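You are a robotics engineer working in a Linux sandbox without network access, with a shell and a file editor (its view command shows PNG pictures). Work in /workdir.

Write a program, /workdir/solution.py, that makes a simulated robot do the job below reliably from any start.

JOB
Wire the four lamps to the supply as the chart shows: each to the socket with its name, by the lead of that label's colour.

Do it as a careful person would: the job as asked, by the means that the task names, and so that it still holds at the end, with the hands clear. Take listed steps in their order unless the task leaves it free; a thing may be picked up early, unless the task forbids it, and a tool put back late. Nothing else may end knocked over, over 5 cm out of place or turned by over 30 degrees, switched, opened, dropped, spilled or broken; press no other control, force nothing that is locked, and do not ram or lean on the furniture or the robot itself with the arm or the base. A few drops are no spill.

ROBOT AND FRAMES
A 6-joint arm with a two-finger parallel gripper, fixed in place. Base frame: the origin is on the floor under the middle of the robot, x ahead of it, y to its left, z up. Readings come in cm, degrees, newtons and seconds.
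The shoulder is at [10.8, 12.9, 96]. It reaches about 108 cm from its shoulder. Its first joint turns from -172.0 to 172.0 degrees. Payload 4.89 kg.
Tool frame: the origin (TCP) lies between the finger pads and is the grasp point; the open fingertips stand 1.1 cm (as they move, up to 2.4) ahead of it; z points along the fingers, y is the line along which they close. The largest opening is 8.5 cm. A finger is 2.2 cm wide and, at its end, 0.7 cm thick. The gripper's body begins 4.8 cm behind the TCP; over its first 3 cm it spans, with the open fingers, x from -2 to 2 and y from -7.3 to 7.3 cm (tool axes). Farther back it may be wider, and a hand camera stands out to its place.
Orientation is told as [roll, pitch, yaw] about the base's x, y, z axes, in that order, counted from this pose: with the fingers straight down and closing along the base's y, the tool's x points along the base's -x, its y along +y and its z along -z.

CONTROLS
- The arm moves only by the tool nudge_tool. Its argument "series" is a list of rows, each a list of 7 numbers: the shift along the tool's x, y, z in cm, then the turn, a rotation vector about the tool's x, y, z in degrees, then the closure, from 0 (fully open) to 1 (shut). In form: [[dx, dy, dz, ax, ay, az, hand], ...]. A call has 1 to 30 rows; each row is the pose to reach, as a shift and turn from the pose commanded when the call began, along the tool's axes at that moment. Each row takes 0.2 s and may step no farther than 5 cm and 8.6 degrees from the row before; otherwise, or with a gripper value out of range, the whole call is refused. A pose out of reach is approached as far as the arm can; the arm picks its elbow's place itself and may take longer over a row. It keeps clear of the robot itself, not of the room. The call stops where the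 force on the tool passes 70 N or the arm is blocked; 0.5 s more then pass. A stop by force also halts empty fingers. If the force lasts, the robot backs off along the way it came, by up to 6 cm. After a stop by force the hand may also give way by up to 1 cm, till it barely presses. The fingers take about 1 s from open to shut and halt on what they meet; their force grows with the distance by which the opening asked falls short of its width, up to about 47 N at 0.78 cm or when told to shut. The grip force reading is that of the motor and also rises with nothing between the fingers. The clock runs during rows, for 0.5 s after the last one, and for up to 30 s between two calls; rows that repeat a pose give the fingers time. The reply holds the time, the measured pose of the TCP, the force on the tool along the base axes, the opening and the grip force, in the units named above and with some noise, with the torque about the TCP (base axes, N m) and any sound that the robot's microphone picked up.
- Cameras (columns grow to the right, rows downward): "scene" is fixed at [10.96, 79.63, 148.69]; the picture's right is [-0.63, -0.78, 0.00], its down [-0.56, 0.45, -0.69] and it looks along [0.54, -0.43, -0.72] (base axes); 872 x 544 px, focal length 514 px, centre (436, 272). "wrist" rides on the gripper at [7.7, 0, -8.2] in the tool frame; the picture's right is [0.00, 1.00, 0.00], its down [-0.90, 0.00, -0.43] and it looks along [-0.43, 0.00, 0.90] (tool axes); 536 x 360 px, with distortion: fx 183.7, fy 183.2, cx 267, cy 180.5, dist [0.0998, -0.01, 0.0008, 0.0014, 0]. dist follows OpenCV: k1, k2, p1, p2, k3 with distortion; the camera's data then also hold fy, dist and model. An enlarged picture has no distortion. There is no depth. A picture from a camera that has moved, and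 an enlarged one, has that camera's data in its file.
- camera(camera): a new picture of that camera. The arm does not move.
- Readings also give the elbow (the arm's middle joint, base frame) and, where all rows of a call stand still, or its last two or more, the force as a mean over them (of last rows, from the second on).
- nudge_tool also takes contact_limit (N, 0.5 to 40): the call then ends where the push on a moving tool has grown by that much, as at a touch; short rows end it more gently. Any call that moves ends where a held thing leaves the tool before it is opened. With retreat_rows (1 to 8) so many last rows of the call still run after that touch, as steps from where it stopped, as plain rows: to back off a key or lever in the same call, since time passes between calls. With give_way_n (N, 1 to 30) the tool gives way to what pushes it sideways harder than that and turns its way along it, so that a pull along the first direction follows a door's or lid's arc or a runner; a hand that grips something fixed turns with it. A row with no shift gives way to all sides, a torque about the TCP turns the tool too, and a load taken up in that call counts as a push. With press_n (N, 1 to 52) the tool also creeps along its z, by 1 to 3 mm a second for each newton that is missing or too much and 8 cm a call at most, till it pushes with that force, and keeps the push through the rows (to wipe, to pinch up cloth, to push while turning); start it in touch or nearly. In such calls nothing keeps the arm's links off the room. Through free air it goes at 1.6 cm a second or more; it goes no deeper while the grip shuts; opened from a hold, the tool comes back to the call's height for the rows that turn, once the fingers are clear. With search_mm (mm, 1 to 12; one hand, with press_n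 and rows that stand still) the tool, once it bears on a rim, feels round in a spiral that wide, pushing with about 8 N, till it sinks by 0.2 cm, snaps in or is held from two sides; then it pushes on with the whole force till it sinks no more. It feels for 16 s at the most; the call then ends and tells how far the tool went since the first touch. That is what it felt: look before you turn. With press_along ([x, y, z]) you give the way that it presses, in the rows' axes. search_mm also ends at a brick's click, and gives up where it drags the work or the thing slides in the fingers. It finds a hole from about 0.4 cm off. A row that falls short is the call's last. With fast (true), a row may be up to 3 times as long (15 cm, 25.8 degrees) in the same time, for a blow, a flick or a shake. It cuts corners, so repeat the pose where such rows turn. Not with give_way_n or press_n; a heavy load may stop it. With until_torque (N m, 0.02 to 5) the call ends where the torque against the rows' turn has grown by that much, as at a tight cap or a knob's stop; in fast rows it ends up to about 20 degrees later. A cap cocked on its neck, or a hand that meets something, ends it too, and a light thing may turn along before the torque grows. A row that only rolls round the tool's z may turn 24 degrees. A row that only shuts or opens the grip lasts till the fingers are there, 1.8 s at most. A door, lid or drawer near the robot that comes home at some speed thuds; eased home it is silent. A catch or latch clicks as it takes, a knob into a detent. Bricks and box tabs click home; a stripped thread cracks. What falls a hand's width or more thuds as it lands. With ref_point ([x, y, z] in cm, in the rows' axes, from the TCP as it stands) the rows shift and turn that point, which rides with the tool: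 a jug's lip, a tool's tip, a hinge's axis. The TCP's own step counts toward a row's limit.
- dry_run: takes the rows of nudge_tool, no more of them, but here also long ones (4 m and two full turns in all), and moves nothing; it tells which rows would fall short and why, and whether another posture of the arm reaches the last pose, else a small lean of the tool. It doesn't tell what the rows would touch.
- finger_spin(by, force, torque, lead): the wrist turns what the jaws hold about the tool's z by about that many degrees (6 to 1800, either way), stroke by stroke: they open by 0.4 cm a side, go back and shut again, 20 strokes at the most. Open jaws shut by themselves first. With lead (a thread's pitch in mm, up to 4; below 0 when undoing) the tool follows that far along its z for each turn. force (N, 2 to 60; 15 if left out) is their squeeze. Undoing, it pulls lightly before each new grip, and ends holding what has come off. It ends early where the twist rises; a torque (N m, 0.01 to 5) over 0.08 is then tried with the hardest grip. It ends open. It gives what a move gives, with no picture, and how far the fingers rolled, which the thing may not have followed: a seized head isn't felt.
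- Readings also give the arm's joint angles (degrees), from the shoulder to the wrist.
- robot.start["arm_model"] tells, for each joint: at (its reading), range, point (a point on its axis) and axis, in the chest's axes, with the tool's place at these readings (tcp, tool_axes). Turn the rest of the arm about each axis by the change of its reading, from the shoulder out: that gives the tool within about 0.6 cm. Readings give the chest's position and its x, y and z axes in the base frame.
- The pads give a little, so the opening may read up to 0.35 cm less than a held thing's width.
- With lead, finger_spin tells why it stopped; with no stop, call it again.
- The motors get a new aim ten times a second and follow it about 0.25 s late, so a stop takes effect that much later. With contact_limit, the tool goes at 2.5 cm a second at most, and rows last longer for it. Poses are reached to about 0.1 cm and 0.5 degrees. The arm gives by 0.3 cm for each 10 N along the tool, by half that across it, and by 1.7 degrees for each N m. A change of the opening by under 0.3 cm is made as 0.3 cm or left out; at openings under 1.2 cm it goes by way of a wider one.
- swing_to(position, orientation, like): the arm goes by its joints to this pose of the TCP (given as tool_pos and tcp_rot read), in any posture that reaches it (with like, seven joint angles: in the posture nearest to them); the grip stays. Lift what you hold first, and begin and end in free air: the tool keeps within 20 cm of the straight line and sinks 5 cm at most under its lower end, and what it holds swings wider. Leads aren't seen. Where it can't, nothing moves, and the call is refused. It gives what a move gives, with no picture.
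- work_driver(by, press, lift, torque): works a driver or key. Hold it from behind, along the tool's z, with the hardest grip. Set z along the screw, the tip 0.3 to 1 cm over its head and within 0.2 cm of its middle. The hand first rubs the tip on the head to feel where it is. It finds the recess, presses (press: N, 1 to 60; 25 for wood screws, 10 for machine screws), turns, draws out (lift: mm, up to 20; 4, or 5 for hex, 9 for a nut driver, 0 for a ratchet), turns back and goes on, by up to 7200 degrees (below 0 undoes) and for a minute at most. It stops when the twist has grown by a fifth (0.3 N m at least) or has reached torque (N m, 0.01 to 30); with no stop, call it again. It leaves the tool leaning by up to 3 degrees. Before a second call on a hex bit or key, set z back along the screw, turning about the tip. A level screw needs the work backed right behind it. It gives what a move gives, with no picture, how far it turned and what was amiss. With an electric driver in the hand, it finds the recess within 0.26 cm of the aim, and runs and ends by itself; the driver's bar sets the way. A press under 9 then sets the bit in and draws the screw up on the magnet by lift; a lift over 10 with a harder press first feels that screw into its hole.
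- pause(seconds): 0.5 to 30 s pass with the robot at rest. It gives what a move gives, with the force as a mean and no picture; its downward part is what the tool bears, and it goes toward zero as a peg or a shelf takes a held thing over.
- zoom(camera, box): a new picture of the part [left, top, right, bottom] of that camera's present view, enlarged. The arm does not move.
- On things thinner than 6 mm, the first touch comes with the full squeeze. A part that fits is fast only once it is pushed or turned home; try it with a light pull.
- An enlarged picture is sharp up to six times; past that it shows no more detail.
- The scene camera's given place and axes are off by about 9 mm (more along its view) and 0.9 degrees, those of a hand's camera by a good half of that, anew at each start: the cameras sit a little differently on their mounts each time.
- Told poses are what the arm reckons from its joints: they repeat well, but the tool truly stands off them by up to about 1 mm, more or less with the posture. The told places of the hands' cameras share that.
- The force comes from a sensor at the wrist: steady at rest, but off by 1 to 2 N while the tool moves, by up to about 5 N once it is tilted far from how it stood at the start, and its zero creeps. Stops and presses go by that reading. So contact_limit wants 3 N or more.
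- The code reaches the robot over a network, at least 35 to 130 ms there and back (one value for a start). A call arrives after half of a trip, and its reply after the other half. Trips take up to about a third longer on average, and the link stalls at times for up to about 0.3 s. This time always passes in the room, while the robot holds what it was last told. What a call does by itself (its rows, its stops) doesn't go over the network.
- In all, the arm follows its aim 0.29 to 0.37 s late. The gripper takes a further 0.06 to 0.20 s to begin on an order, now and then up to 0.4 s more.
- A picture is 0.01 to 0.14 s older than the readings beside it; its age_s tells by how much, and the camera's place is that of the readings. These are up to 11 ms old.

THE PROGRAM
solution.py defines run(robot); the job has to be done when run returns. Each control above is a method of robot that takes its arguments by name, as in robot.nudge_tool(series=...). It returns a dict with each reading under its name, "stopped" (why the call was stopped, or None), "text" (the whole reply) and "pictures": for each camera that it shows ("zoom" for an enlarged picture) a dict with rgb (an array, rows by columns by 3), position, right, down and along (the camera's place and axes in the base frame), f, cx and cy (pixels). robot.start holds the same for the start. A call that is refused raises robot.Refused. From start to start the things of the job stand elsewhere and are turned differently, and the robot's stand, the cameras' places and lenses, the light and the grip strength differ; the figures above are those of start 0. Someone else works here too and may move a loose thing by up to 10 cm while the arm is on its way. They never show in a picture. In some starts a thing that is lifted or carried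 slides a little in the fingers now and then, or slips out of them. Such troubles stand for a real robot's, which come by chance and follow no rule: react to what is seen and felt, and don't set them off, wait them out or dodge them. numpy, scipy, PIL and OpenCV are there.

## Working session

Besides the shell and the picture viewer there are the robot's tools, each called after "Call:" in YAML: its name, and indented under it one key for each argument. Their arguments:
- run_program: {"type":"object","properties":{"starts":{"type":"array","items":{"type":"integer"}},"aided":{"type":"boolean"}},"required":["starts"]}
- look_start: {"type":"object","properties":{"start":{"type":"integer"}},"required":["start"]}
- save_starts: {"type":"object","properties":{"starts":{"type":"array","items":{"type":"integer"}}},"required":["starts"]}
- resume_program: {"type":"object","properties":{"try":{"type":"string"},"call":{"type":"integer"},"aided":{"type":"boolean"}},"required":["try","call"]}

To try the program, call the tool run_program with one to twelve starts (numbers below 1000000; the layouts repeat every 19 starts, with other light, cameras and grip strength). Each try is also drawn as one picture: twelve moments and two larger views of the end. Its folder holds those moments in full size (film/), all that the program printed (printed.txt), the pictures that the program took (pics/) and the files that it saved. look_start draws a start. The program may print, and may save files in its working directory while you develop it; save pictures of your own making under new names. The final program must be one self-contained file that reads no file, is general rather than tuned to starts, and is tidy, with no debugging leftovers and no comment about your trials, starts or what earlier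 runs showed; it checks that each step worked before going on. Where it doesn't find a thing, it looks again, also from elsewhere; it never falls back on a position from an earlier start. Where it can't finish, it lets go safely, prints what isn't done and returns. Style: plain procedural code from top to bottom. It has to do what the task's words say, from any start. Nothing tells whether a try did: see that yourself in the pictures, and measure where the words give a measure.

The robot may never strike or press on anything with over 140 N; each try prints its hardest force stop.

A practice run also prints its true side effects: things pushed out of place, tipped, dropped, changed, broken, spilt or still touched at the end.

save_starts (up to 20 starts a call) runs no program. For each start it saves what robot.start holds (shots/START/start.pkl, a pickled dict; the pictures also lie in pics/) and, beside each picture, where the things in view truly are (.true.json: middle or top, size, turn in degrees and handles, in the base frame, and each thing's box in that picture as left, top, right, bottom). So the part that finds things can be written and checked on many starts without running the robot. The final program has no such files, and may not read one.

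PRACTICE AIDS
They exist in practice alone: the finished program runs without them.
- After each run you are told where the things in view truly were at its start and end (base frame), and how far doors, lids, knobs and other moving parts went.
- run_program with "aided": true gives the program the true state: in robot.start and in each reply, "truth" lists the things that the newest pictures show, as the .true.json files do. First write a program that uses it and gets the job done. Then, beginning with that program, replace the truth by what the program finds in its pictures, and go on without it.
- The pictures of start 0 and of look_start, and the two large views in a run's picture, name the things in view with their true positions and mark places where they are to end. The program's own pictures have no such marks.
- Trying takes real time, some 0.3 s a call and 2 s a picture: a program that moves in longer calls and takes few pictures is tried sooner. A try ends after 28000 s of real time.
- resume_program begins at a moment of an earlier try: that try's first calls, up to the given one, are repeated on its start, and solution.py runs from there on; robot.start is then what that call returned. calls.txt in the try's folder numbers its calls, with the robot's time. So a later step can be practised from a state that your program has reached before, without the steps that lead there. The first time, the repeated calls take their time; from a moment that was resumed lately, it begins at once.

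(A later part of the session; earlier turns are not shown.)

```bash
cd /workdir && ls && ls src dev runs 2>/dev/null && wc -l src/*.py && cat src/a_base.py src/b_strips.py
```

```text
dev
pics
runs
shots
solution.py
src
start0
dev:
build.py
cal0.pkl
cal1.py
cal2.py
cal3.py
draw.py
e1.py
e2.py
e3.py
e4.py
e5.py
e6.py
e7.py
e8.py
e9.py
grid.py
hooks.py
layouts.pkl
lib0.py
load.py
m0.png
m1.png
m2.png
m3.png
m4.png
mont.py
one.py
t.py
t1.py
t2.py
tr.py
v.png
world_011_start0.pkl
world_011_start19.pkl

runs:
002_start1
003_start0
004_start0
005_start0
006_start0
007_start0
008_start0
010_start0
011_start0
011_start19
012_start1
013_start2
013_start3
013_start4
013_start5
014_start2

src:
a_base.py
b_strips.py
c_plugs.py
d_arm.py
e_find.py
f_plan.py
g_work.py
  208 src/a_base.py
  142 src/b_strips.py
  251 src/c_plugs.py
  181 src/d_arm.py
   88 src/e_find.py
  106 src/f_plan.py
  219 src/g_work.py
 1195 total
"""Wire four lamps to the supply, each by the lead of its label's colour.

Units are cm, degrees and newtons. A plug's axes are its width, its thickness
and the way its nose points; its place is the middle of its coloured body.
"""
from itertools import combinations, permutations, product

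import cv2
import numpy as np
from scipy.ndimage import gaussian_filter1d, map_coordinates
from scipy.optimize import least_squares
from scipy.spatial import cKDTree
from scipy.spatial.transform import Rotation, Slerp

UP = np.array([0.0, 0.0, 1.0])
HUES = {"red": (2, 13), "yellow": (51, 13), "green": (136, 24), "blue": (-138, 22)}

# The two socket strips: socket pitch, label size, label-to-socket distance, height over the bench,
# and their solid parts, told from the middle of the label row (half length, front, back, height).
STRIPS = {
    "supply": {"pitch": 6.0, "label": (5.2, 1.5), "reach": 3.2, "height": 4.2,
               "parts": [(12.35, -1.25, 5.75, 4.2), (14.5, 1.0, 3.5, 0.5)]},
    "lamp": {"pitch": 8.0, "label": (6.0, 1.5), "reach": 2.8, "height": 3.4,
             "parts": [(15.75, -1.3, 4.45, 3.4), (16.5, -2.25, 14.25, 0.45), (15.3, 5.4, 12.1, 5.3)]},
}
LAMP_BEHIND = 5.95

# The plug: half sizes of body and nose, the sleeve's length and two radii, and the cord's length.
BODY = np.array([0.9, 0.7, 1.3])
NOSE = np.array([0.55, 0.3, 0.5])
SLEEVE = np.array([1.0, 0.45, 0.3])
ROUND = np.array([0.16, 0.06])
CORD, CORD_RADIUS = 42.0, 0.2
CORNERS = np.array(list(product((-1, 1), repeat=3)), float)

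# The hand: jaw stroke, fingertip ahead of the TCP, half a finger's width, camera place and axes.
STROKE, TIP, PAD = 8.5, 2.43, 1.1
EYE = np.array([7.7, 0.0, -8.2])
EYE_AXES = np.array([[0.0, -0.9022, -0.4313], [1.0, 0.0, 0.0], [0.0, -0.4313, 0.9022]])

# The arm: TCP to wrist, the wrist's two offsets, and the usable span from shoulder to wrist.
HAND_LENGTH, WRIST_DROP, WRIST_SIDE, SPAN = 24.2, 10.0, 13.4, (20.0, 80.3)

# Offsets along and across the strip at which the plug is offered to its socket, one after the other.
SEARCH = [(0, 0), (0, 0), (0, 0.1), (0, -0.1), (0, 0.2), (0, -0.2), (0.08, 0.05), (-0.08, -0.05)]

# What is known about this start; filled in as the robot looks and moves.
world = {}


# ---------------------------------------------------------------- geometry

def unit(v):
    v = np.asarray(v, float)
    return v / (np.linalg.norm(v, axis=-1, keepdims=True) + 1e-12)


def heading(degrees):
    a = np.radians(degrees)
    return np.stack([np.cos(a), np.sin(a), 0 * a], -1)


def azimuth(v):
    return np.degrees(np.arctan2(v[..., 1], v[..., 0]))


def turned(vector):
    return Rotation.from_rotvec(vector, degrees=True).as_matrix()


def angle_between(a, b):
    return np.degrees(np.arccos(np.clip(np.sum(unit(a) * unit(b), -1), -1, 1)))


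def compose(outer, inner):
    return outer[0] + outer[1] @ inner[0], outer[1] @ inner[1]


def inverse(pose):
    return -pose[1].T @ pose[0], pose[1].T


def shifted(pose, shift):
    return pose[0] + shift, pose[1]


def placed(pose, local):
    return pose[0] + local @ pose[1].T


def turn_between(a, b):
    return np.degrees(np.arccos(np.clip((np.sum(a * b, (-2, -1)) - 1) / 2, -1, 1)))


def tool_axes(head, slant):
    """Camera toward the azimuth head; the fingers swing that way from straight down by slant."""
    h, a = heading(head), np.radians(slant)
    z = h * np.sin(a) - UP * np.cos(a)
    x = h * np.cos(a) + UP * np.sin(a)
    return np.column_stack([x, np.cross(z, x), z])


# ---------------------------------------------------------------- pictures

def view_of(picture):
    """A picture with its camera as told: place, axes as columns, lens."""
    axes = np.column_stack([picture["right"], picture["down"], picture["along"]])
    left, _, right = np.linalg.svd(axes)
    dist = picture.get("dist")
    return {"rgb": np.ascontiguousarray(picture["rgb"]), "at": np.array(picture["position"], float),
            "axes": left @ right, "f": np.array([picture["f"], picture.get("fy", picture["f"])]),
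            "c": np.array([picture["cx"], picture["cy"]]),
            "dist": None if dist is None else np.array(dist, float), "maps": {}}


def remounted(view, mount):
    """The view with its camera shifted and turned on its mount."""
    return {**view, "at": view["at"] + view["axes"] @ mount[:3], "axes": view["axes"] @ turned(mount[3:])}


def project(view, points):
    q = (np.asarray(points, float) - view["at"]) @ view["axes"]
    depth = np.maximum(q[..., 2], 1e-3)
    x, y = q[..., 0] / depth, q[..., 1] / depth
    if view["dist"] is not None:
        k1, k2, p1, p2, k3 = view["dist"]
        r2 = np.minimum(x * x + y * y, 4.0)
        g = 1 + r2 * (k1 + r2 * (k2 + r2 * k3))
        x, y = (x * g + 2 * p1 * x * y + p2 * (r2 + 2 * x * x),
                y * g + p1 * (r2 + 2 * y * y) + 2 * p2 * x * y)
    return np.stack([x, y], -1) * view["f"] + view["c"]


def rays(view, pixels):
    q = (np.asarray(pixels, float).reshape(-1, 2) - view["c"]) / view["f"]
    if view["dist"] is not None:
        q = cv2.undistortPointsIter(q[:, None], np.eye(3), view["dist"], None, None, (3, 30, 1e-6))[:, 0]
    return unit(np.column_stack([q, np.ones(len(q))]) @ view["axes"].T)


def on_level(view, pixels, z):
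    d = rays(view, pixels)
    return view["at"] + d * ((z - view["at"][2]) / np.minimum(d[:, 2], -1e-3))[:, None]


def in_picture(view, pixels, margin=0):
    size = np.array(view["rgb"].shape[1::-1])
    return np.all((pixels >= margin) & (pixels <= size - 1 - margin), -1)


def sample(image, pixels):
    return map_coordinates(image, [pixels[..., 1], pixels[..., 0]], order=1, mode="nearest")


def layer(view, name):
    """A map made from the picture: "light", "white", saturation ("any" or a colour's), or ("chroma", colour)."""
    maps = view["maps"]
    if not maps:
        f = cv2.GaussianBlur(view["rgb"].astype(np.float32), (0, 0), 0.7)
        few = f[::4, ::4].reshape(-1, 3)
        grey = few[(np.ptp(few, axis=1) < 0.2 * few.max(1)) & (few.max(1) > 60)]
        if len(grey) > 200:
            cast = grey.mean(0)
            f = f * (cast.mean() / cast)
        a, b = f[..., 0] - (f[..., 1] + f[..., 2]) / 2, (f[..., 1] - f[..., 2]) * 0.866
        hue, maps["light"], maps["white"] = np.degrees(np.arctan2(b, a)), f.max(-1), f.min(-1)
        maps["any"] = np.hypot(a, b) / (maps["light"] + 15)
        for colour, (middle, spread) in HUES.items():
            off = np.abs((hue - middle + 180) % 360 - 180)
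            maps[colour] = maps["any"] * np.clip((spread - off) / 4 + 0.5, 0, 1)
            maps["chroma", colour] = np.hypot(a, b) * np.clip((2 * spread + 10 - off) / (spread + 10), 0, 1)
    return maps[name]


def find_edges(view, name, pixels, normals, reach, sign, run=3.0):
    """How far along its normal from each pixel the map steps up (sign 1), down (-1) or either way (0),
    and how steeply."""
    across = np.arange(-reach - 2, reach + 2.01, 0.5)
    sideways = normals[:, None, None, ::-1] * [-1, 1] * np.linspace(-run, run, 7)[:, None, None]
    grid = pixels[:, None, None] + sideways + normals[:, None, None] * across[:, None]
    slope = 2 * gaussian_filter1d(sample(layer(view, name), grid).mean(1), 1.6, axis=1, order=1, mode="nearest")
    slope = slope * sign if sign else np.abs(slope)
    peak = np.zeros(slope.shape, bool)
    peak[:, 3:-3] = (slope[:, 3:-3] >= slope[:, 2:-4]) & (slope[:, 3:-3] >= slope[:, 4:-2])
    k = np.clip(np.argmax(slope * peak * np.exp(-0.7 * (across / reach) ** 2), 1), 1, len(across) - 2)
    each = np.arange(len(pixels))
    before, at, after = slope[each, k - 1], slope[each, k], slope[each, k + 1]
    offset = across[k] + np.clip(0.25 * (before - after) / np.minimum(before - 2 * at + after, -1e-9), -0.5, 0.5)
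    return offset, np.where(peak[each, k] & in_picture(view, pixels, 3), np.maximum(at, 0), 0)


def outward(view, points, tangents, middle):
    """The pixels of points on an outline, and the outline's normals there, away from the middle."""
    pixels = project(view, points)
    normals = unit(project(view, points + 0.01 * tangents) - pixels)[:, ::-1] * [-1, 1]
    return pixels, normals * np.sign(np.sum(normals * (pixels - project(view, middle)), -1))[:, None]


def patches(mask, least):
    """Convex outlines of a mask's patches, with their middles."""
    found = []
    for contour in cv2.findContours(mask.astype(np.uint8), cv2.RETR_EXTERNAL, cv2.CHAIN_APPROX_NONE)[0]:
        hull = cv2.convexHull(contour)
        m = cv2.moments(hull)
        if m["m00"] >= least:
            found.append((np.array([m["m10"], m["m01"]]) / m["m00"], hull[:, 0].astype(float)))
    return found


# ---------------------------------------------------------------- the socket strips

def label_rows(view):
    """Evenly spaced rows of the four label colours, laid on a level 100 cm under the camera."""
    spots = {}
    for colour in HUES:
        strength = layer(view, colour)
        middles = []
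        for threshold in (0.12, 0.2, 0.32):
            mask = cv2.morphologyEx((strength > threshold).astype(np.uint8), cv2.MORPH_CLOSE, np.ones((3, 3)))
            middles += [middle for middle, _ in patches(mask, 12)]
        if not middles:
            return []
        spots[colour] = on_level(view, np.array(middles), view["at"][2] - 100)[:, :2]
    rows = []
    for order in permutations(HUES):
        first, last = spots[order[0]][:, None], spots[order[3]][None]
        pitch = np.linalg.norm(last - first, axis=-1) / 3
        miss = sum(np.linalg.norm((first + (last - first) * k / 3)[:, :, None] - spots[order[k]], axis=-1).min(-1)
                   for k in (1, 2)) / (pitch + 1e-6)
        for i, j in np.argwhere((miss < 0.22) & (pitch > 3) & (pitch < 40)):
            rows.append({"order": order, "middle": (first[i, 0] + last[0, j]) / 2, "pitch": pitch[i, j],
                         "along": unit(last[0, j] - first[i, 0]), "miss": miss[i, j]})
    return rows


def find_strips(view):
    """Rough places of the supply and the lamp strip from one picture, or None."""
    best, least = None, 0.6
    wide, narrow = STRIPS["lamp"]["pitch"], STRIPS["supply"]["pitch"]
    for lamp, supply in permutations(label_rows(view), 2):
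        along = lamp["along"]
        gap = (lamp["middle"] - supply["middle"]) * wide / lamp["pitch"]
        ratio = supply["pitch"] / lamp["pitch"] * wide / narrow
        skew = np.linalg.norm(supply["along"] - along)
        if abs(ratio - 1.02) > 0.09 or skew > 0.15 or abs(gap @ along) > 8:
            continue
        cost = lamp["miss"] + supply["miss"] + 3 * abs(ratio - 1.02) + skew
        if 8 < gap @ [-along[1], along[0]] < 22 and cost < least:
            best, least = {"lamp": lamp, "supply": supply}, cost
    if best is None:
        return None
    drop = 100 * wide / best["lamp"]["pitch"] + STRIPS["lamp"]["height"]
    strips = {}
    for name, row in best.items():
        down = drop - STRIPS[name]["height"]
        middle = view["at"][:2] + (row["middle"] - view["at"][:2]) * down / 100
        strips[name] = {"order": row["order"], "middle": np.r_[middle, view["at"][2] - down],
                        "yaw": float(azimuth(row["along"]))}
    return strips


def strip_point(strip, along, across, up=0.0):
    """A point told from the middle of a strip's label row."""
    return (strip["middle"] + np.multiply.outer(along, heading(strip["yaw"]))
            + np.multiply.outer(across, heading(strip["yaw"] + 90)) + np.multiply.outer(up, UP))


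def place_in_row(name, strip, colour):
    return (strip["order"].index(colour) - 1.5) * STRIPS[name]["pitch"]


def label_corners(name, strip, colour):
    length, width = STRIPS[name]["label"]
    return strip_point(strip, place_in_row(name, strip, colour) + np.array([-1, 1, 1, -1]) * length / 2,
                       np.array([-1, -1, 1, 1]) * width / 2)


def socket_of(name, colour):
    strip = world["strips"][name]
    return strip_point(strip, place_in_row(name, strip, colour), STRIPS[name]["reach"])



def label_outline(name, colour):
    """Points round a label, told from the middle of its row, and the outline's direction at each."""
    length, width = STRIPS[name]["label"]
    points, tangents = [], []
    for side in (-1, 1):
        points += [[k * length, side * width / 2, 0] for k in np.linspace(-0.42, 0.42, 8)]
        points += [[side * length / 2, k * width, 0] for k in np.linspace(-0.25, 0.25, 4)]
        tangents += [[1, 0, 0]] * 8 + [[0, 1, 0]] * 4
    return np.array(points) + [place_in_row(name, world["strips"][name], colour), 0, 0], np.array(tangents, float)


def label_marks(view, name, colour, reach):
    """Where the picture shows that label's edges, within reach (cm) of where they are expected."""
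    strip = world["strips"][name]
    local, tangents = label_outline(name, colour)
    points = strip_point(strip, *local.T)
    pixels, normals = outward(view, points, tangents @ turned(UP * strip["yaw"]).T, points.mean(0))
    scale = view["f"][0] / np.linalg.norm(points.mean(0) - view["at"])
    offset, steep = find_edges(view, ("chroma", colour), pixels, normals, max(reach * scale, 1.5), -1, 0.2 * scale)
    seen = (steep > 3) & (steep > 0.5 * np.percentile(steep, 80))
    return local[seen], normals[seen], (pixels + normals * offset[:, None])[seen]


def label_middle(view, name, colour):
    """The pixel at the middle of that label, if the picture shows it whole near where it is expected."""
    corners = project(view, label_corners(name, world["strips"][name], colour))
    if not in_picture(view, corners).all():
        return None
    area, length = cv2.contourArea(corners.astype(np.float32)), np.linalg.norm(corners[0] - corners[2])
    mask = cv2.morphologyEx((layer(view, colour) > 0.2).astype(np.uint8), cv2.MORPH_CLOSE, np.ones((3, 3)))
    near = [middle for middle, hull in patches(mask, 0.75 * area)
            if cv2.contourArea(hull.astype(np.float32)) < 1.4 * area
            and np.linalg.norm(middle - corners.mean(0)) < 0.55 * length]
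    return min(near, key=lambda m: np.linalg.norm(m - corners.mean(0))) if near else None


def calibrate(views):
    """Fit the hand camera's mount and both strips to the labels in several pictures; gives the miss in pixels."""
    strips = world["strips"]

    def adopt(x):
        world["mount"] = x[:6]
        for strip, part in zip(strips.values(), x[6:].reshape(-1, 4)):
            strip["middle"], strip["yaw"] = part[:3], part[3]
        return [remounted(view, x[:6]) for view in views]

    def misses(x, marks):
        mounted = adopt(x)
        parts = [np.sum((project(mounted[k], strip_point(strips[name], *local.T)) - pixels) * normals, -1)
                 for k, name, local, normals, pixels in marks]
        return np.concatenate(parts + [0.3 * x[:6]])

    x = np.concatenate([world["mount"]] + [np.r_[strip["middle"], strip["yaw"]] for strip in strips.values()])
    for reach in (None, None, 0.25, 0.12, 0.1):
        marks = []
        for (k, view), name, colour in product(enumerate(adopt(x)), strips, HUES):
            if reach:
                marks.append((k, name, *label_marks(view, name, colour, reach)))
            elif (middle := label_middle(view, name, colour)) is not None:
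                local = [[place_in_row(name, strips[name], colour), 0, 0]] * 2
                marks.append((k, name, np.array(local), np.eye(2), np.array([middle] * 2)))
        if len(marks) < 3 * len(views):
            return np.inf
        fit = least_squares(misses, x, args=(marks,), loss="cauchy", f_scale=0.4 if reach else 2.0, max_nfev=25)
        x = fit.x
    adopt(x)
    return np.median(np.abs(fit.fun)) if len(fit.fun) > 60 * len(views) else np.inf
```

```bash
cd /workdir && cat src/c_plugs.py src/d_arm.py
```

```text
# ---------------------------------------------------------------- plugs in pictures

def plug_parts():
    """Body, nose and sleeve in the plug's axes: the corners of each, and the radius that rounds it."""
    ring = heading(np.arange(0, 360, 30))
    return {"body": (CORNERS * (BODY - ROUND[0]), ROUND[0]),
            "nose": (CORNERS * (NOSE + UP * 0.1 - ROUND[1]) + UP * (BODY[2] + NOSE[2] - 0.1), ROUND[1]),
            "sleeve": (np.vstack([ring * SLEEVE[1] - UP * BODY[2],
                                  ring * SLEEVE[2] - UP * (BODY[2] + SLEEVE[0])]), 0.0)}


def depth_inside(hull, pixels):
    return np.array([cv2.pointPolygonTest(hull, (float(x), float(y)), True) for x, y in pixels])


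def plug_outline(view, plug):
    """Points on the visible outline of each part, in the plug's axes, with the outline's direction."""
    eye = (view["at"] - plug[0]) @ plug[1]
    scale = view["f"][0] / np.linalg.norm(eye)
    outline, hulls = {}, {}
    for part, (corners, radius) in plug_parts().items():
        ring = corners[cv2.convexHull(project(view, placed(plug, corners)).astype(np.float32),
                                      returnPoints=False)[:, 0]]
        points, tangents, rim = [np.zeros((0, 3))], [np.zeros((0, 3))], []
        for a, b in zip(ring, np.roll(ring, -1, 0)):
            out = unit(np.cross(b - a, a - eye))
            out *= radius * np.sign(out @ (a - corners.mean(0)))
            count = int(np.linalg.norm(np.cross(b - a, unit(a - eye))) / 0.22)
            points.append(a + out + np.outer((np.arange(count) + 1) / (count + 1), b - a))
            tangents.append(np.tile(unit(b - a), (count, 1)))
            rim += [a + out, b + out]
        points, tangents = np.vstack(points), np.vstack(tangents)
        bare = (points[:, 2] > BODY[2] + 0.1) | (part != "nose")
        outline[part] = points[bare], tangents[bare], corners.mean(0)
        hulls[part] = cv2.convexHull(project(view, placed(plug, np.array(rim))).astype(np.float32))
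    nearest = "nose" if eye[2] > BODY[2] else "sleeve" if eye[2] < -BODY[2] else "body"
    for part, (points, tangents, middle) in outline.items():
        cover = nearest if part in ("body", nearest) else "body"
        if cover != part and len(points):
            shown = depth_inside(hulls[cover], project(view, placed(plug, points))) < -0.1 * scale
            outline[part] = points[shown], tangents[shown], middle
    return outline, scale


def plug_marks(view, colour, plug, reach):
    """Per part: outline points, their normals, the pixels where the picture shows them, and which it shows."""
    outline, scale = plug_outline(view, plug)
    steps = {"body": (("chroma", colour), -1, 1.5), "nose": ("light", 0, 2.0), "sleeve": ("light", 1, 2.0)}
    marks = {}
    for part, (local, tangents, middle) in outline.items():
        if len(local):
            name, sign, least = steps[part]
            pixels, normals = outward(view, placed(plug, local), tangents @ plug[1].T, placed(plug, middle))
            span = max(reach * scale, 1.5)
            if part == "body" and reach > 0.1:
                name, least = colour, 0.02
            offset, steep = find_edges(view, name, pixels, normals, span, sign, 0.09 * scale)
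            marks[part] = local, normals, pixels + normals * offset[:, None], steep > least
    return marks, scale


def fit_plug(views, colour, plug, slack=(2, 2, 2, 40, 40, 40), frame=np.eye(3), reaches=(0.3, 0.2, 0.1, 0.06)):
    """Refine a plug's pose on the pictures' edges; slack is how far it may well lie off along and
    about the frame's axes. Also gives, per part, the share of its outline that the pictures bear out."""
    weight = 1 / np.array(slack, float)

    def moved(x):
        return plug[0] + frame @ x[:3], turned(frame @ x[3:]) @ plug[1]

    def misses(x, marks, blur):
        pose = moved(x)
        gaps = np.concatenate([np.sum((project(view, placed(pose, local)) - pixels) * normals, -1) / scale
                               for view, scale, local, normals, pixels in marks]) / blur
        return np.concatenate([0.7 * gaps / (1 + gaps ** 2) ** 0.35, weight * x])

    x = np.zeros(6)
    for reach in reaches:
        marks = []
        for view in views:
            parts, scale = plug_marks(view, colour, moved(x), reach)
            marks += [(view, scale, *(a[seen] for a in found)) for *found, seen in parts.values()]
        x = least_squares(misses, x, args=(marks, 0.3 * reach), x_scale=[1, 1, 1, 30, 30, 30], max_nfev=8).x
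    borne = {part: [] for part in plug_parts()}
    for view in views:
        parts, scale = plug_marks(view, colour, moved(x), 0.08)
        for part, (local, normals, pixels, seen) in parts.items():
            gaps = np.sum((project(view, placed(moved(x), local)) - pixels) * normals, -1)
            borne[part] += list(seen & (np.abs(gaps) < max(0.035 * scale, 1.0)))
    return moved(x), {part: np.sum(hits) / max(len(hits), 3) for part, hits in borne.items()}


def disc(diameter):
    size = max(int(diameter / 2 + 0.5), 1) * 2 + 1
    return cv2.getStructuringElement(cv2.MORPH_ELLIPSE, (size, size))


def loose_mask(view, colour):
    """The pixels of that colour, without its labels, the lamps and its seated plugs."""
    mask = (layer(view, colour) > 0.2).astype(np.uint8)
    strips, known = world["strips"], []
    for name, strip in strips.items():
        size = np.r_[np.add(STRIPS[name]["label"], 0.5) / 2, 0.1]
        known.append(strip_point(strip, *(CORNERS * size + [place_in_row(name, strip, colour), 0, 0]).T))
        if (name, colour) in world["seated"]:
            known.append(socket_of(name, colour) + (CORNERS * (BODY + 0.25) + UP * BODY[2]) @ world["board"].T)
    if colour in ("red", "yellow"):
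        ring = heading(np.arange(0, 360, 20))
        dome = np.vstack([ring * 3.3 - UP * 1.5, ring * 3.3 + UP * 0.6, ring * 2.4 + UP * 1.9])
        known += [socket_of("lamp", other) + LAMP_BEHIND * world["board"][:, 1] + dome for other in HUES]
    for points in known:
        if ((points - view["at"]) @ view["axes"][:, 2]).min() > 2:
            cv2.fillConvexPoly(mask, cv2.convexHull(project(view, points).round().astype(np.int32)), 0)
    return mask


def body_patches(mask, others, scale, breadth):
    """Patches of a mask that are too broad for a cord; other cords may lie across them."""
    mask = mask | (cv2.morphologyEx(mask, cv2.MORPH_CLOSE, disc(0.6 * scale)) & others)
    core = cv2.morphologyEx(mask, cv2.MORPH_OPEN, disc(breadth * scale))
    return patches(cv2.dilate(core, disc(0.4 * scale)) & mask, 1.2 * scale ** 2)


def plug_guesses(views, hulls, middle):
    """The likeliest turns of a plug whose body shows those outlines."""
    k = np.arange(500) + 0.5
    height = 1 - k / 250
    noses = heading(137.508 * k) * np.sqrt(1 - height ** 2)[:, None] + np.outer(height, UP)
    level = unit(np.cross(UP, noses))
    rolls = np.radians(np.arange(0, 180, 15))[:, None, None]
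    widths = (level * np.cos(rolls) + np.cross(noses, level) * np.sin(rolls)).reshape(-1, 3)
    noses = np.tile(noses, (len(rolls), 1))
    axes = np.stack([widths, np.cross(noses, widths), noses], -1)
    ways, cost = heading(np.arange(0, 180, 15))[:, :2], np.zeros(len(axes))
    for view, hull in zip(views, hulls):
        lens = ways @ (project(view, middle + 0.1 * np.eye(3)) - project(view, middle)).T / 0.1
        scale = np.linalg.norm(lens, axis=1)
        spans = np.abs(lens @ axes) @ (BODY - ROUND[0]) / scale + ROUND[0]
        cost += np.abs(spans - np.ptp(hull @ ways.T, axis=0) / 2 / scale).mean(1)
        light = layer(view, "light")
        dark = np.clip(2.5 - 4 * light / np.median(light), 0, 1) * (layer(view, "any") < 0.25)
        for end in (1, -1):
            points = middle + np.multiply.outer(end * np.array([1.55, 1.8, 2.05]), noses)
            cost += 0.06 * end * sample(dark, project(view, points)).mean(0)
    guesses = []
    for i in np.argsort(cost)[:400]:
        if all(axes[i][:, 2] @ other[:, 2] < 0.9 or abs(axes[i][:, 0] @ other[:, 0]) < 0.85 for other in guesses):
            guesses.append(axes[i])
    return guesses[:3]


def likeness(borne):
    return (2 * borne["body"] + borne["nose"] + borne["sleeve"]) / 4


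def plug_in(views, colour, near):
    """The pose of the plug that two or more of the pictures show near that place, or None."""
    spots, scales = [], [view["f"][0] / ((near - view["at"]) @ view["axes"][:, 2]) for view in views]
    for view, scale in zip(views, scales):
        spots.append(body_patches(loose_mask(view, colour), layer(view, "any") > 0.2, scale, 0.85))
    meets = []
    for i, j in combinations(range(len(views)), 2):
        for (first, _), (second, _) in product(spots[i], spots[j]):
            ways, eyes = np.vstack([rays(views[i], first), rays(views[j], second)]), [views[i]["at"], views[j]["at"]]
            ends = eyes + ways * np.linalg.lstsq(ways.T * [1, -1], eyes[1] - eyes[0])[0][:, None]
            miss, middle = np.linalg.norm(ends[0] - ends[1]), ends.mean(0)
            seen = [(view, hull) for view, scale, found in zip(views, scales, spots) for pixel, hull in found
                    if np.linalg.norm(pixel - project(view, middle)) < 0.5 * scale]
            if len(seen) > 1 and -0.3 < middle[2] - world["bench"] < 14:
                meets.append((np.linalg.norm(middle - near) + 4 * miss - 2 * len(seen), middle, seen))
    for _, middle, seen in sorted(meets, key=lambda meet: meet[0])[:3]:
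        shown, hulls = zip(*seen)
        fits = [fit_plug(shown, colour, (middle, axes)) for axes in plug_guesses(shown, hulls, middle)]
        plug, borne = max(fits, key=lambda fit: likeness(fit[1]))
        if likeness(borne) > 0.55:
            return plug
    return None


def held_edges(held, colour):
    """The edges of a held plug that the glossy pads leave clear. For each: points in the plug's axes,
    the way out of the plug, the radius that rounds it, and the map and the step in it that show it."""
    eye = (EYE - held[0]) @ held[1]
    k = int(abs(eye[1]) > abs(eye[0]))
    top, side, chroma = np.sign(eye[k]) * np.eye(3)[k], np.eye(3)[1 - k], ("chroma", colour)
    body, nose, behind = BODY - ROUND[0], NOSE - ROUND[1], eye[2] < -BODY[2]
    across = np.outer([-1, -0.33, 0.33, 1], side)
    tip, end = BODY[2] + 2 * NOSE[2], BODY[2] + SLEEVE[0]
    shoulders = np.outer([-1, -0.85, 0.85, 1], side) * (BODY[1 - k] - 0.2) - UP * body[2]
    root = (top * SLEEVE[1] - UP * BODY[2], 0) if behind else (top * body[k] - UP * body[2], ROUND[0])
    edges = {"tip": (0.7 * nose[1 - k] * across + top * nose[k] + UP * (tip - ROUND[1]), UP, ROUND[1], "white", 0),
             "front": (0.7 * nose[1 - k] * across + top * body[k] + UP * body[2], UP, ROUND[0], "white", 1),
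             "rear": (shoulders + top * body[k] * (-1 if behind else 1), -UP, ROUND[0], chroma, -1),
             "root": (0.08 * across + root[0], -UP, root[1], chroma, -1),
             "end": (0.05 * across + top * (CORD_RADIUS if eye[2] < -end else SLEEVE[2]) - UP * end, -UP, 0, chroma, 1)}
    for out in (side, -side):
        ahead, back = np.array([0.55, 0.4, 0.25]), np.array([0.3, 0.5, 0.7])
        edges["nose", out.sum()] = (out * nose[1 - k] + top * nose[k] + np.outer(tip - ahead, UP), out, ROUND[1],
                                    "white", 0)
        edges["sleeve", out.sum()] = (np.outer(SLEEVE[1] + back * (SLEEVE[2] - SLEEVE[1]), out)
                                      - np.outer(BODY[2] + back, UP), out, 0, "light", 1)
    return edges


def held_marks(view, colour, held, names, reach):
    """For those edges: their points, and the lines in the picture on which the points should fall."""
    plug, marks = compose(view["tool"], held), {}
    scale = view["f"][0] / np.linalg.norm(plug[0] - view["at"])
    for name, (local, out, radius, shown_by, sign) in held_edges(held, colour).items():
        if name in names:
            pixels = project(view, placed(plug, local))
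            normals = unit(project(view, placed(plug, local + 0.01 * out)) - pixels)
            offset, steep = find_edges(view, shown_by, pixels + normals * radius * scale, normals, reach * scale, sign,
                                       0.05 * scale)
            seen = steep > max(1.2, 0.4 * steep.max())
            marks[name] = local[seen], normals[seen] / scale, (pixels + normals * offset[:, None])[seen]
    return marks


def pose_in_hand(view, colour, held, touch):
    """Where the picture shows the held plug in the tool's frame, and how many of its five cross edges bear
    that out. touch is a pose of the tool in which the plug's tip bore on a level, with that level, or None."""
    crossing, every = ("front", "root", "end", "tip", "rear"), list(held_edges(held, colour))
    top = np.cross(held[1][:, 2], [0, 1, 0])

    def moved(x):
        return held[0] + x[:3], turned([0, x[3], 0]) @ turned(top * x[4]) @ held[1]

    def gaps(x, marks):
        plug = compose(view["tool"], moved(x))
        return {name: np.sum((project(view, placed(plug, local)) - pixels) * normals, -1)
                for name, (local, normals, pixels) in marks.items()}

    def misses(x, marks, blur):
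        off = np.concatenate([gap / (blur + 0.04 * (name not in crossing)) for name, gap in gaps(x, marks).items()])
        sunk = placed(compose(touch[0], moved(x)), UP * (BODY[2] + 2 * NOSE[2]))[2] - touch[1] if touch else 0
        return np.r_[0.5 * off / (1 + off ** 2) ** 0.35, x / [0.2, 0.1, 0.2, 5, 1.5], sunk / 0.03]

    fits = []
    for first in ([], [(every, 0.25)], [(crossing[:3], 0.8), (every, 0.25)], [(crossing[:1], 0.8), (every, 0.25)]):
        x = np.zeros(5)
        for names, reach in first + [(every, 0.12), (every, 0.06)]:
            marks = held_marks(view, colour, moved(x), names, reach)
            x = least_squares(misses, x, args=(marks, 0.2 * reach), x_scale=[1, 1, 1, 30, 30], max_nfev=12).x
        off = gaps(x, held_marks(view, colour, moved(x), crossing, 0.06))
        borne = sum(np.sum(np.sort(np.exp(-(gap / 0.03) ** 2))[-2:]) / 2 for gap in off.values())
        fits.append((borne - 0.5 * np.linalg.norm(x / [1, 1, 1, 25, 25]), moved(x), borne))
        if borne > 4.7:
            break
    return max(fits, key=lambda fit: fit[0])[1:]


# ---------------------------------------------------------------- where the arm can go

def posture(at, axes):
    """For tool poses: the line from the shoulder to the wrist, and the last joint's angle."""
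    x, z = axes[..., 0], axes[..., 2]
    wrist = at - HAND_LENGTH * z - world["shoulder"]
    lean = np.arcsin(np.minimum(WRIST_SIDE / np.linalg.norm(wrist[..., :2], axis=-1), 1))
    side = heading(azimuth(wrist) - np.degrees(lean) + 90)
    out = unit(np.cross(z, side))
    roll = np.degrees(np.arctan2(np.sum(np.cross(x, out) * z, -1), -np.sum(out * x, -1)))
    return wrist - WRIST_DROP * out - WRIST_SIDE * side, roll


def reachable(at, axes, spare=0.0):
    arm, roll = posture(at, axes)
    span = np.linalg.norm(arm, axis=-1)
    return (span > SPAN[0]) & (span < SPAN[1] - spare) & (np.abs(roll) < 166) & (axes[..., 2, 2] < -0.3)


def hand_balls(opening):
    """The hand as balls in the tool frame: x, y, z and radius. The first twelve are the fingertips."""
    gap, tip = opening / 2, TIP - 0.03 * max(opening - 2, 0) ** 2
    balls = [[x, side * (gap + y), tip, 0] for side in (-1, 1) for x in (-PAD, 0, PAD) for y in (0, 0.7)]
    for back, out, half in ((0.8, 0.7, PAD), (1.6, 0.9, PAD), (2.4, 1.5, PAD), (3.7, 2.0, 1.4), (5.2, 3.2, 1.9)):
        balls += [[x, side * (gap + y), tip - back, 0.1] for side in (-1, 1) for x in (-half, half) for y in (0, out)]
    balls += [[x, y, z, 1.3] for x in (-1, 1) for y, z in ((-5.4, -5.2), (5.4, -5.2), (-4.5, -7.5), (4.5, -7.5))]
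    balls += [[0, 0, -6.5, 2.4], [0, 0, -10.5, 4.3], [0, 0, -14, 4.3], [0, 0, -18, 4.6], [0, 0, -HAND_LENGTH, 7.5]]
    balls += [[-4.6, y, z, 1.4] for y in (-1.3, 1.3) for z in (-10.3, -12.3)]
    balls += [[*EYE, 2.0], [5.2, 0, -10, 1.8]]
    return np.array(balls)


def solids():
    """What stands on the bench, as boxes: a strip, and the box's middle and half size in its axes."""
    boxes = []
    for name, strip in world["strips"].items():
        for half, front, back, height in STRIPS[name]["parts"]:
            boxes.append((strip, [0, (front + back) / 2, height / 2 - STRIPS[name]["height"]],
                          [half, (back - front) / 2, height / 2]))
    for name, colour in world["seated"]:
        strip = world["strips"][name]
        u, v = place_in_row(name, strip, colour), STRIPS[name]["reach"]
        boxes += [(strip, [u, v, BODY[2]], BODY), (strip, [u, v, 3.4], [0.4, 0.4, 0.9])]
    return boxes


def room_at(points):
    """How far points are from the strips, the seated plugs and the place of the chart behind the lamps."""
    local = {id(strip): (points - strip["middle"]) @ turned(UP * strip["yaw"]) for strip in world["strips"].values()}
    u, v, height = np.moveaxis(local[id(world["strips"]["lamp"])] + UP * STRIPS["lamp"]["height"], -1, 0)
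    room = np.maximum.reduce([np.abs(u) - 33, (14 + 0.25 * height - v) * 0.97, height - 28])
    for strip, middle, half in solids():
        out = np.abs(local[id(strip)] - middle) - half
        room = np.minimum(room, np.linalg.norm(np.maximum(out, 0), axis=-1) + np.minimum(out.max(-1), 0))
    return room


def clearances(at, axes, opening, load=()):
    """For tool poses: the hand's least distance from what stands on the bench, and from the bench."""
    balls = np.vstack([hand_balls(opening), *load])
    points = at[..., None, :] + balls[:, :3] @ np.swapaxes(axes, -1, -2)
    return (room_at(points) - balls[:, 3]).min(-1), (points[..., 2] - balls[:, 3]).min(-1) - world["bench"]


def straight(start, end, count=40):
    """Poses along a straight line, within reach, the last joint turning the way that its range allows."""
    k = np.linspace(0, 1, count)[:, None]
    swing = unit(np.cross(start[1][:, 2], end[1][:, 2])) * angle_between(start[1][:, 2], end[1][:, 2])
    at, axes = start[0] + k * (end[0] - start[0]), turned(k * swing) @ start[1]
    roll = posture(*start)[1] * (1 - k[:, 0]) + posture(*end)[1] * k[:, 0]
    if turn_between(start[1], end[1]) < 10:
        return at, turned(k * Rotation.from_matrix(end[1] @ start[1].T).as_rotvec(degrees=True)) @ start[1]
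    axes = axes @ turned(np.outer(roll - posture(at, axes)[1], UP))
    arm = posture(at, axes)[0]
    over = np.maximum(np.linalg.norm(arm, axis=1) - SPAN[1] - 0.3, 0)
    return at - 1.1 * unit(arm * [1, 1, 0]) * over[:, None], axes


def raised(pose, z):
    """That pose at least that high, drawn toward the robot if it would be out of reach."""
    at = np.r_[pose[0][:2], max(z, pose[0][2])]
    for _ in range(4):
        arm = posture(at, pose[1])[0]
        at = at - unit(arm * [1, 1, 0]) * max(np.linalg.norm(arm) - SPAN[1] - 0.2, 0)
    return at, pose[1]


# ---------------------------------------------------------------- moving and looking

def tool():
    """The tool's pose, in the frame of the hand camera's told places."""
    reply = world["reply"]
    axes = Rotation.from_euler("xyz", reply["tcp_rot"], degrees=True).as_matrix() @ np.diag([-1.0, 1.0, -1.0])
    return np.array(reply["tool_pos"]) + world["offset"], axes


def send(robot, rows, **options):
    closure = float(np.clip(1 - world["opening"] / STROKE, 0, 1))
    world["reply"] = robot.nudge_tool(series=[[*map(float, row), closure] for row in rows], **options)
    world["heard"] += str(world["reply"].get("heard", ""))
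    return world["reply"]


def force():
    return np.array(world["reply"].get("mean force", world["reply"]["contact_force"]), float)


def set_jaws(robot, opening):
    world["opening"] = opening
    return send(robot, [np.zeros(6)])["grip_width"]


def step(robot, shift, holds=2):
    """Shift the commanded pose by a little, in base axes, and let it settle."""
    return send(robot, [np.r_[shift @ tool()[1], 0, 0, 0]] * (1 + holds))


def follow(robot, poses, pace=4.6, holds=1, **options):
    """Go straight from pose to pose, at most pace cm a row. False if something stopped the hand."""
    legs = [straight(a, b) for a, b in zip([tool()] + poses, poses)]
    at, axes = (np.concatenate(part) for part in zip(*legs))
    effort = np.maximum(np.linalg.norm(np.diff(at, axis=0), axis=1) / pace, turn_between(axes[1:], axes[:-1]) / 8)
    effort = np.r_[0, np.cumsum(effort + 1e-6)]
    marks = np.linspace(0, effort[-1], int(effort[-1]) + 2)[1:]
    at = np.column_stack([np.interp(marks, effort, part) for part in at.T])
    axes = Slerp(effort, Rotation.from_matrix(axes))(marks).as_matrix()
    for first in range(0, len(at), 26):
        here, frame = tool() if first == 0 else (at[first - 1], axes[first - 1])
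        rows = np.column_stack([(at[first:first + 26] - here) @ frame,
                                Rotation.from_matrix(frame.T @ axes[first:first + 26]).as_rotvec(degrees=True)])
        last = first + 26 >= len(at)
        if send(robot, list(rows) + [rows[-1]] * (holds * last), **options)["stopped"]:
            return False
    return True


def travel(robot, goal, height=21.0, pace=4.6, load=(), via=()):
    """Rise, cross at least that high over the bench, clear of all that stands there, and come down."""
    start = tool()
    for z in world["bench"] + np.arange(height, 42, 2.0):
        poses = [raised(pose, z) for pose in (start, *via, goal)]
        at, axes = (np.concatenate(part) for part in zip(*[straight(a, b, 20) for a, b in zip(poses, poses[1:])]))
        if min(room.min() for room in clearances(at, axes, max(world["opening"], 2), load)) > 1.0:
            break
    arrived = follow(robot, poses + [goal], pace)
    return arrived and np.linalg.norm(tool()[0] - goal[0]) < 1 and turn_between(tool()[1], goal[1]) < 4


def enlarged(robot, camera, box):
    return view_of(robot.zoom(camera=camera, box=[float(edge) for edge in box])["pictures"]["zoom"])


def look(robot, points, mounted=True):
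    """A picture by the hand camera, enlarged so that it just holds the points."""
    at, axes = compose(tool(), (EYE, EYE_AXES))
    lens = remounted({**world["lens"], "at": at, "axes": axes}, world["mount"])
    pixels, size = project(lens, points).reshape(-1, 2), np.array(lens["rgb"].shape[1::-1])
    extent = size * np.clip(np.max((np.ptp(pixels, axis=0) + 2) / size), 1 / 6, 0.9)
    corner = np.clip((pixels.min(0) + pixels.max(0) - extent) / 2, 0, size - extent)
    view = enlarged(robot, "wrist", [*corner, *(corner + extent)])
    view["tool"] = compose((view["at"], view["axes"]), inverse((EYE, EYE_AXES)))
    world["offset"] = view["tool"][0] - world["reply"]["tool_pos"]
    return remounted(view, world["mount"]) if mounted else view


def camera_at(place, head, slant):
    axes = tool_axes(head, slant)
    return place - axes @ EYE, axes


def viewpoint(target, outward_by, sideways_by, height):
    """A tool pose from which the camera sees the target, offset from it as seen from the robot, or None."""
    out = unit((target - world["shoulder"]) * [1, 1, 0])
    for ahead in outward_by - np.arange(0, 40, 3.0):
        place = target + ahead * out + sideways_by * np.cross(UP, out) + height * UP
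        pose = camera_at(place, azimuth(-out), np.clip(15 + np.degrees(np.arctan2(ahead, height)), -35, 25))
        if reachable(*pose, 0.5) and clearances(*pose, STROKE)[0] > 3:
            return pose
    return None
```

```bash
cd /workdir && cat src/e_find.py src/f_plan.py
```

```text
# ---------------------------------------------------------------- finding the strips and the plugs

def adopt_strips(strips):
    supply = strips["supply"]
    world.update(strips=strips, board=turned(UP * supply["yaw"]), bench=supply["middle"][2] - STRIPS["supply"]["height"],
                 origin=strip_point(supply, 0.0, STRIPS["supply"]["reach"], -STRIPS["supply"]["height"]))


def on_board(u, v, height=0.0):
    """A point told from the bench under the middle of the supply's sockets."""
    return world["origin"] + np.stack(np.broadcast_arrays(u, v, height), -1) @ world["board"].T


def all_labels():
    return np.vstack([label_corners(name, strip, colour) for name, strip in world["strips"].items() for colour in HUES])


def rough_strips(robot):
    """Guesses at the strips, from parts of the scene picture and then from the hand camera's sweep."""
    size = np.array(robot.start["pictures"]["scene"]["rgb"].shape[1::-1])
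    for x, y in [(0.5, 0.5), (0.5, 0.65), (0.5, 0.35), *product((0.3, 0.7), (0.25, 0.5, 0.75))]:
        yield find_strips(enlarged(robot, "scene", [*size * [x - 0.25, y - 0.25], *size * [x + 0.25, y + 0.25]]))
    height = robot.start["tool_pos"][2] + 8
    for bearing in (30, 0, 60, -30, -60):
        place = np.r_[world["shoulder"][:2], height] + 55 * heading(bearing)
        follow(robot, [raised(tool(), height), (place, tool_axes(bearing + 180, 10))])
        yield find_strips(look(robot, tool()[0] + 15 * CORNERS * [1, 1, 0] - 25 * UP))


def find_board(robot):
    """Find both strips, look at them from several sides, and fit them and the camera's mount."""
    for strips in rough_strips(robot):
        if strips is None:
            continue
        adopt_strips(strips)
        front = strips["supply"]["yaw"] - 90
        above = raised(camera_at(on_board(0, 9, 36), front, 22), robot.start["tool_pos"][2])
        if not reachable(*above) or not follow(robot, [raised(tool(), above[0][2]), above]):
            continue
        strips = find_strips(look(robot, on_board(np.array([-24, 24]), np.array([-9, 16]), 4)))
        if strips is None:
            continue
        adopt_strips(strips)
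        views = []
        for turn, slant, distance in ((0, 25, 30), (75, 0, 27), (0, -12, 27), (-75, 0, 27), (0, 38, 25)):
            ahead = tool_axes(front + turn, slant) @ EYE_AXES[:, 2]
            pose = camera_at(on_board(0, 5, 4) - distance * ahead, front + turn, slant)
            if reachable(*pose) and follow(robot, [pose], holds=3):
                views.append(look(robot, all_labels().mean(0) + 1.2 * (all_labels() - all_labels().mean(0)), False))
        if len(views) > 3 and calibrate(views) < 0.5:
            adopt_strips(world["strips"])
            return True
        world["mount"] = np.zeros(6)
    return False


def survey(robot, colour, attempt):
    """Look over the bench. Gives the places of that colour's loose plugs, and notes where cords lie."""
    u, v = np.meshgrid(np.arange(-60, 60, 0.125), np.arange(-18, 30, 0.125))
    grid = on_board(u, v, BODY[1])
    over = (0, -20, 20)[attempt % 3]
    for back in range(0, 30, 3):
        pose = camera_at(on_board(over, -2 - back, 45), world["strips"]["supply"]["yaw"] - 90, 5 - back)
        if reachable(*pose, 0.5):
            break
    travel(robot, pose)
    wanted, coloured = np.zeros(u.shape, np.uint8), np.zeros(u.shape, np.uint8)
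    for left, right in ((-60, over), (over, 60)):
        view = look(robot, on_board(np.array([left - 2, right + 2] * 2), np.array([-16, -16, 22, 22])))
        pixels, half = project(view, grid).astype(np.float32), (u >= left) & (u < right)
        for chart, mask in ((wanted, loose_mask(view, colour)), (coloured, layer(view, "any") > 0.25)):
            chart[half] = cv2.remap(mask.astype(np.float32), pixels, None, cv2.INTER_LINEAR)[half] > 0.5
    world["lying"] = grid[::4, ::4][(cv2.dilate(coloured & ~wanted, disc(3)) > 0)[::4, ::4]]
    spots = [middle for middle, hull in body_patches(wanted, coloured, 8, 1.15 if attempt < 3 else 0.85)
             if cv2.contourArea(hull.astype(np.float32)) < 16 * 64]
    return [on_board(u[0, 0] + x / 8, v[0, 0] + y / 8, BODY[1]) for x, y in spots]


def study(robot, colour, near):
    """Look at a plug from three sides; gives its pose or None."""
    poses = [viewpoint(near, ahead, aside, 27) for ahead, aside in ((4, -16), (-18, 0), (4, 16))]
    poses = [pose for pose in poses if pose is not None]
    if poses and np.linalg.norm(poses[-1][0] - tool()[0]) < np.linalg.norm(poses[0][0] - tool()[0]):
        poses.reverse()
    views = [look(robot, near + CORNERS * [4.5, 4.5, 2] + UP) for pose in poses if travel(robot, pose, 17)]
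    return plug_in(views, colour, near) if len(views) > 1 else None


# ---------------------------------------------------------------- choosing grasps and places

def seated_pose(name, colour, way=1):
    along = way * heading(world["strips"][name]["yaw"])
    return socket_of(name, colour) + BODY[2] * UP, np.column_stack([along, np.cross(-UP, along), -UP])


def way_in(name, colour, held):
    """Which way round a plug, held so in the tool, can go into its socket; None if neither."""
    ways = []
    for way in (1, -1):
        at, axes = compose(seated_pose(name, colour, way), inverse(held))
        if reachable(at + np.outer([0, 6], UP), np.array([axes] * 2)).all():
            room, height = clearances(at + 0.45 * UP, axes, 2 * BODY[0])
            if room > 0.2 and height > 1:
                ways.append((abs(posture(at, axes)[1]), way))
    return min(ways)[1] if ways else None


def hand_on(middle, nose, top, half_height, slant):
    """Tool poses that take plugs from their top side, the fingers slanted toward the nose and the pads
    ending short of the body's front."""
    sin, cos = np.sin(np.radians(slant))[..., None], np.cos(np.radians(slant))[..., None]
    x, z = nose * cos + top * sin, nose * sin - top * cos
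    tip = middle + nose * (BODY[2] - 0.3 - PAD * cos) + top * (PAD * np.abs(sin) - half_height - 0.3)
    return tip - TIP * z, np.stack([x, np.cross(z, x), z], -1)


def grasps(plug, slants, flips):
    """The grasps of a plug that the arm reaches and that have room, the best first."""
    side, sign, yaw, roll, slant, flip, play = np.array(list(product(
        (0, 1), (1, -1), (0, -12, 12), (0, -15, 15, -30, 30), slants, flips, (1.6, 0.7)))).T
    side = side.astype(int)
    own_top = sign[:, None] * np.eye(3)[1 - side]
    settled = plug[1] @ turned(yaw[:, None] * own_top) @ turned(np.outer(roll, UP))
    top = np.einsum("nij,nj->ni", settled, own_top)
    at, axes = hand_on(plug[0], settled[..., 2], top, BODY[1 - side, None], slant)
    axes[..., :2] *= flip[:, None, None]
    low = np.clip(placed(plug, np.vstack([CORNERS * BODY, UP * 2.3 + CORNERS * NOSE * [1, 1, 0]]))[:, 2].min()
                  - world["bench"], -0.15, 0.05)
    cost = (np.abs(yaw) / 10 + np.abs(roll) / 14 + np.abs(slant - slants[0]) / 12 + 0.5 * side
            + 1.2 * (flip < 0) + 1.0 * (play < 1))
    found = []
    for width, spare in product(2 * BODY[:2], (1.6, 0.7)):
        pick = np.flatnonzero((2 * BODY[side] == width) & (play == spare) & reachable(at + 3.5 * UP, axes))
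        if spare < 1:
            pick = pick[np.abs(yaw[pick]) + np.abs(roll[pick]) < 16]
        lift = np.maximum(low + 0.13 - clearances(at[pick], axes[pick], width + spare)[1], 0)
        lift /= np.maximum(top[pick, 2], 0.05)
        there = at[pick] + lift[:, None] * top[pick]
        room = np.min([clearances(there + rise * UP, axes[pick], width + spare)[0] for rise in (0, 1.5, 3.5)], 0)
        for i, place, up, free in zip(pick, there, lift, room):
            if up < 0.8 and free > 0.08:
                pose = place, axes[i]
                found.append({"cost": cost[i] + 4 * max(up - 0.45, 0) + 3 * max(0.6 - free, 0), "tool": pose,
                              "held": compose(inverse(pose), (plug[0], settled[i])), "top": own_top[i],
                              "width": width, "opening": width + spare})
    return sorted(found, key=lambda grasp: grasp["cost"])


def choose_grasp(name, colour, plug, failed):
    """The best grasp unlike those that failed: one fit to plug in with, else one to move the plug with."""
    def fresh(grasp):
        return all(np.linalg.norm(grasp["tool"][0] - at) > 1.5 or turn_between(grasp["tool"][1], axes) > 10
                   for at, axes in failed)

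    for grasp in grasps(plug, (60, 65, 54, 48), (1,))[:60]:
        if grasp["cost"] < 4 and fresh(grasp) and way_in(name, colour, grasp["held"]):
            return {**grasp, "fit": True}
    return next(({**grasp, "fit": False} for grasp in grasps(plug, (10, -10, -25, 30, 50), (1, -1)) if fresh(grasp)),
                None)


def resting_place(grasp, anchor, tried):
    """The tool pose that lays a held plug on free bench, where it can be taken with slanted fingers.
    anchor is the socket that holds the lead's other end, or None."""
    plug = compose(tool(), grasp["held"])
    u, v, turn = np.array(list(product(np.arange(-39, 40, 2.0), np.arange(-11, 2, 2.0), range(-120, 121, 15)))).T
    own = np.column_stack([np.cross(grasp["top"], UP), grasp["top"], UP])
    half_height = abs(grasp["top"] @ BODY)
    middle, nose = on_board(u, v, half_height), heading(world["strips"]["supply"]["yaw"] - 90 + turn)
    source = plug[0] - 15 * plug[1][:, 2] if anchor is None else anchor
    pull = (middle - source) * [1, 1, 0]
    cost = angle_between(nose, pull) / 25 + np.linalg.norm(middle - plug[0], axis=1) / 12 + np.maximum(-9 - v, 0) / 4
    if anchor is not None:
        distance = np.linalg.norm(pull, axis=1)
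        cost += np.maximum(25 - distance, 0) / 4 + 99 * (distance > 0.7 * CORD)
    for place in tried:
        cost += 2 * (np.linalg.norm(middle - place, axis=1) < 4)
    if len(world["lying"]):
        cost += np.maximum(4 - cKDTree(world["lying"]).query(middle)[0], 0)
    axes = np.stack([np.cross(UP, nose), np.broadcast_to(UP, nose.shape), nose], -1) @ own.T @ grasp["held"][1].T
    at = middle - axes @ grasp["held"][0]
    good = np.flatnonzero(reachable(at + 3 * UP, axes) & (room_at(middle) > 3.5) & (cost < 50))
    again = [hand_on(middle - 1.5 * nose + 0.45 * UP, nose @ turned(UP * off), UP, half_height, np.full(len(u), 60))
             for off in (-10, 10)]
    for place, frame in again:
        good = good[reachable(place[good] + 3.5 * UP, frame[good], 1.0)]
    for place, frame in again + [(at, axes)]:
        good = good[clearances(place[good], frame[good], 3.4)[0] > 1.0]
    if not len(good):
        return None
    best = good[np.argmin(cost[good])]
    return at[best] + UP * max(0.1 - clearances(at[best], axes[best], 2.0)[1], 0), axes[best]
```

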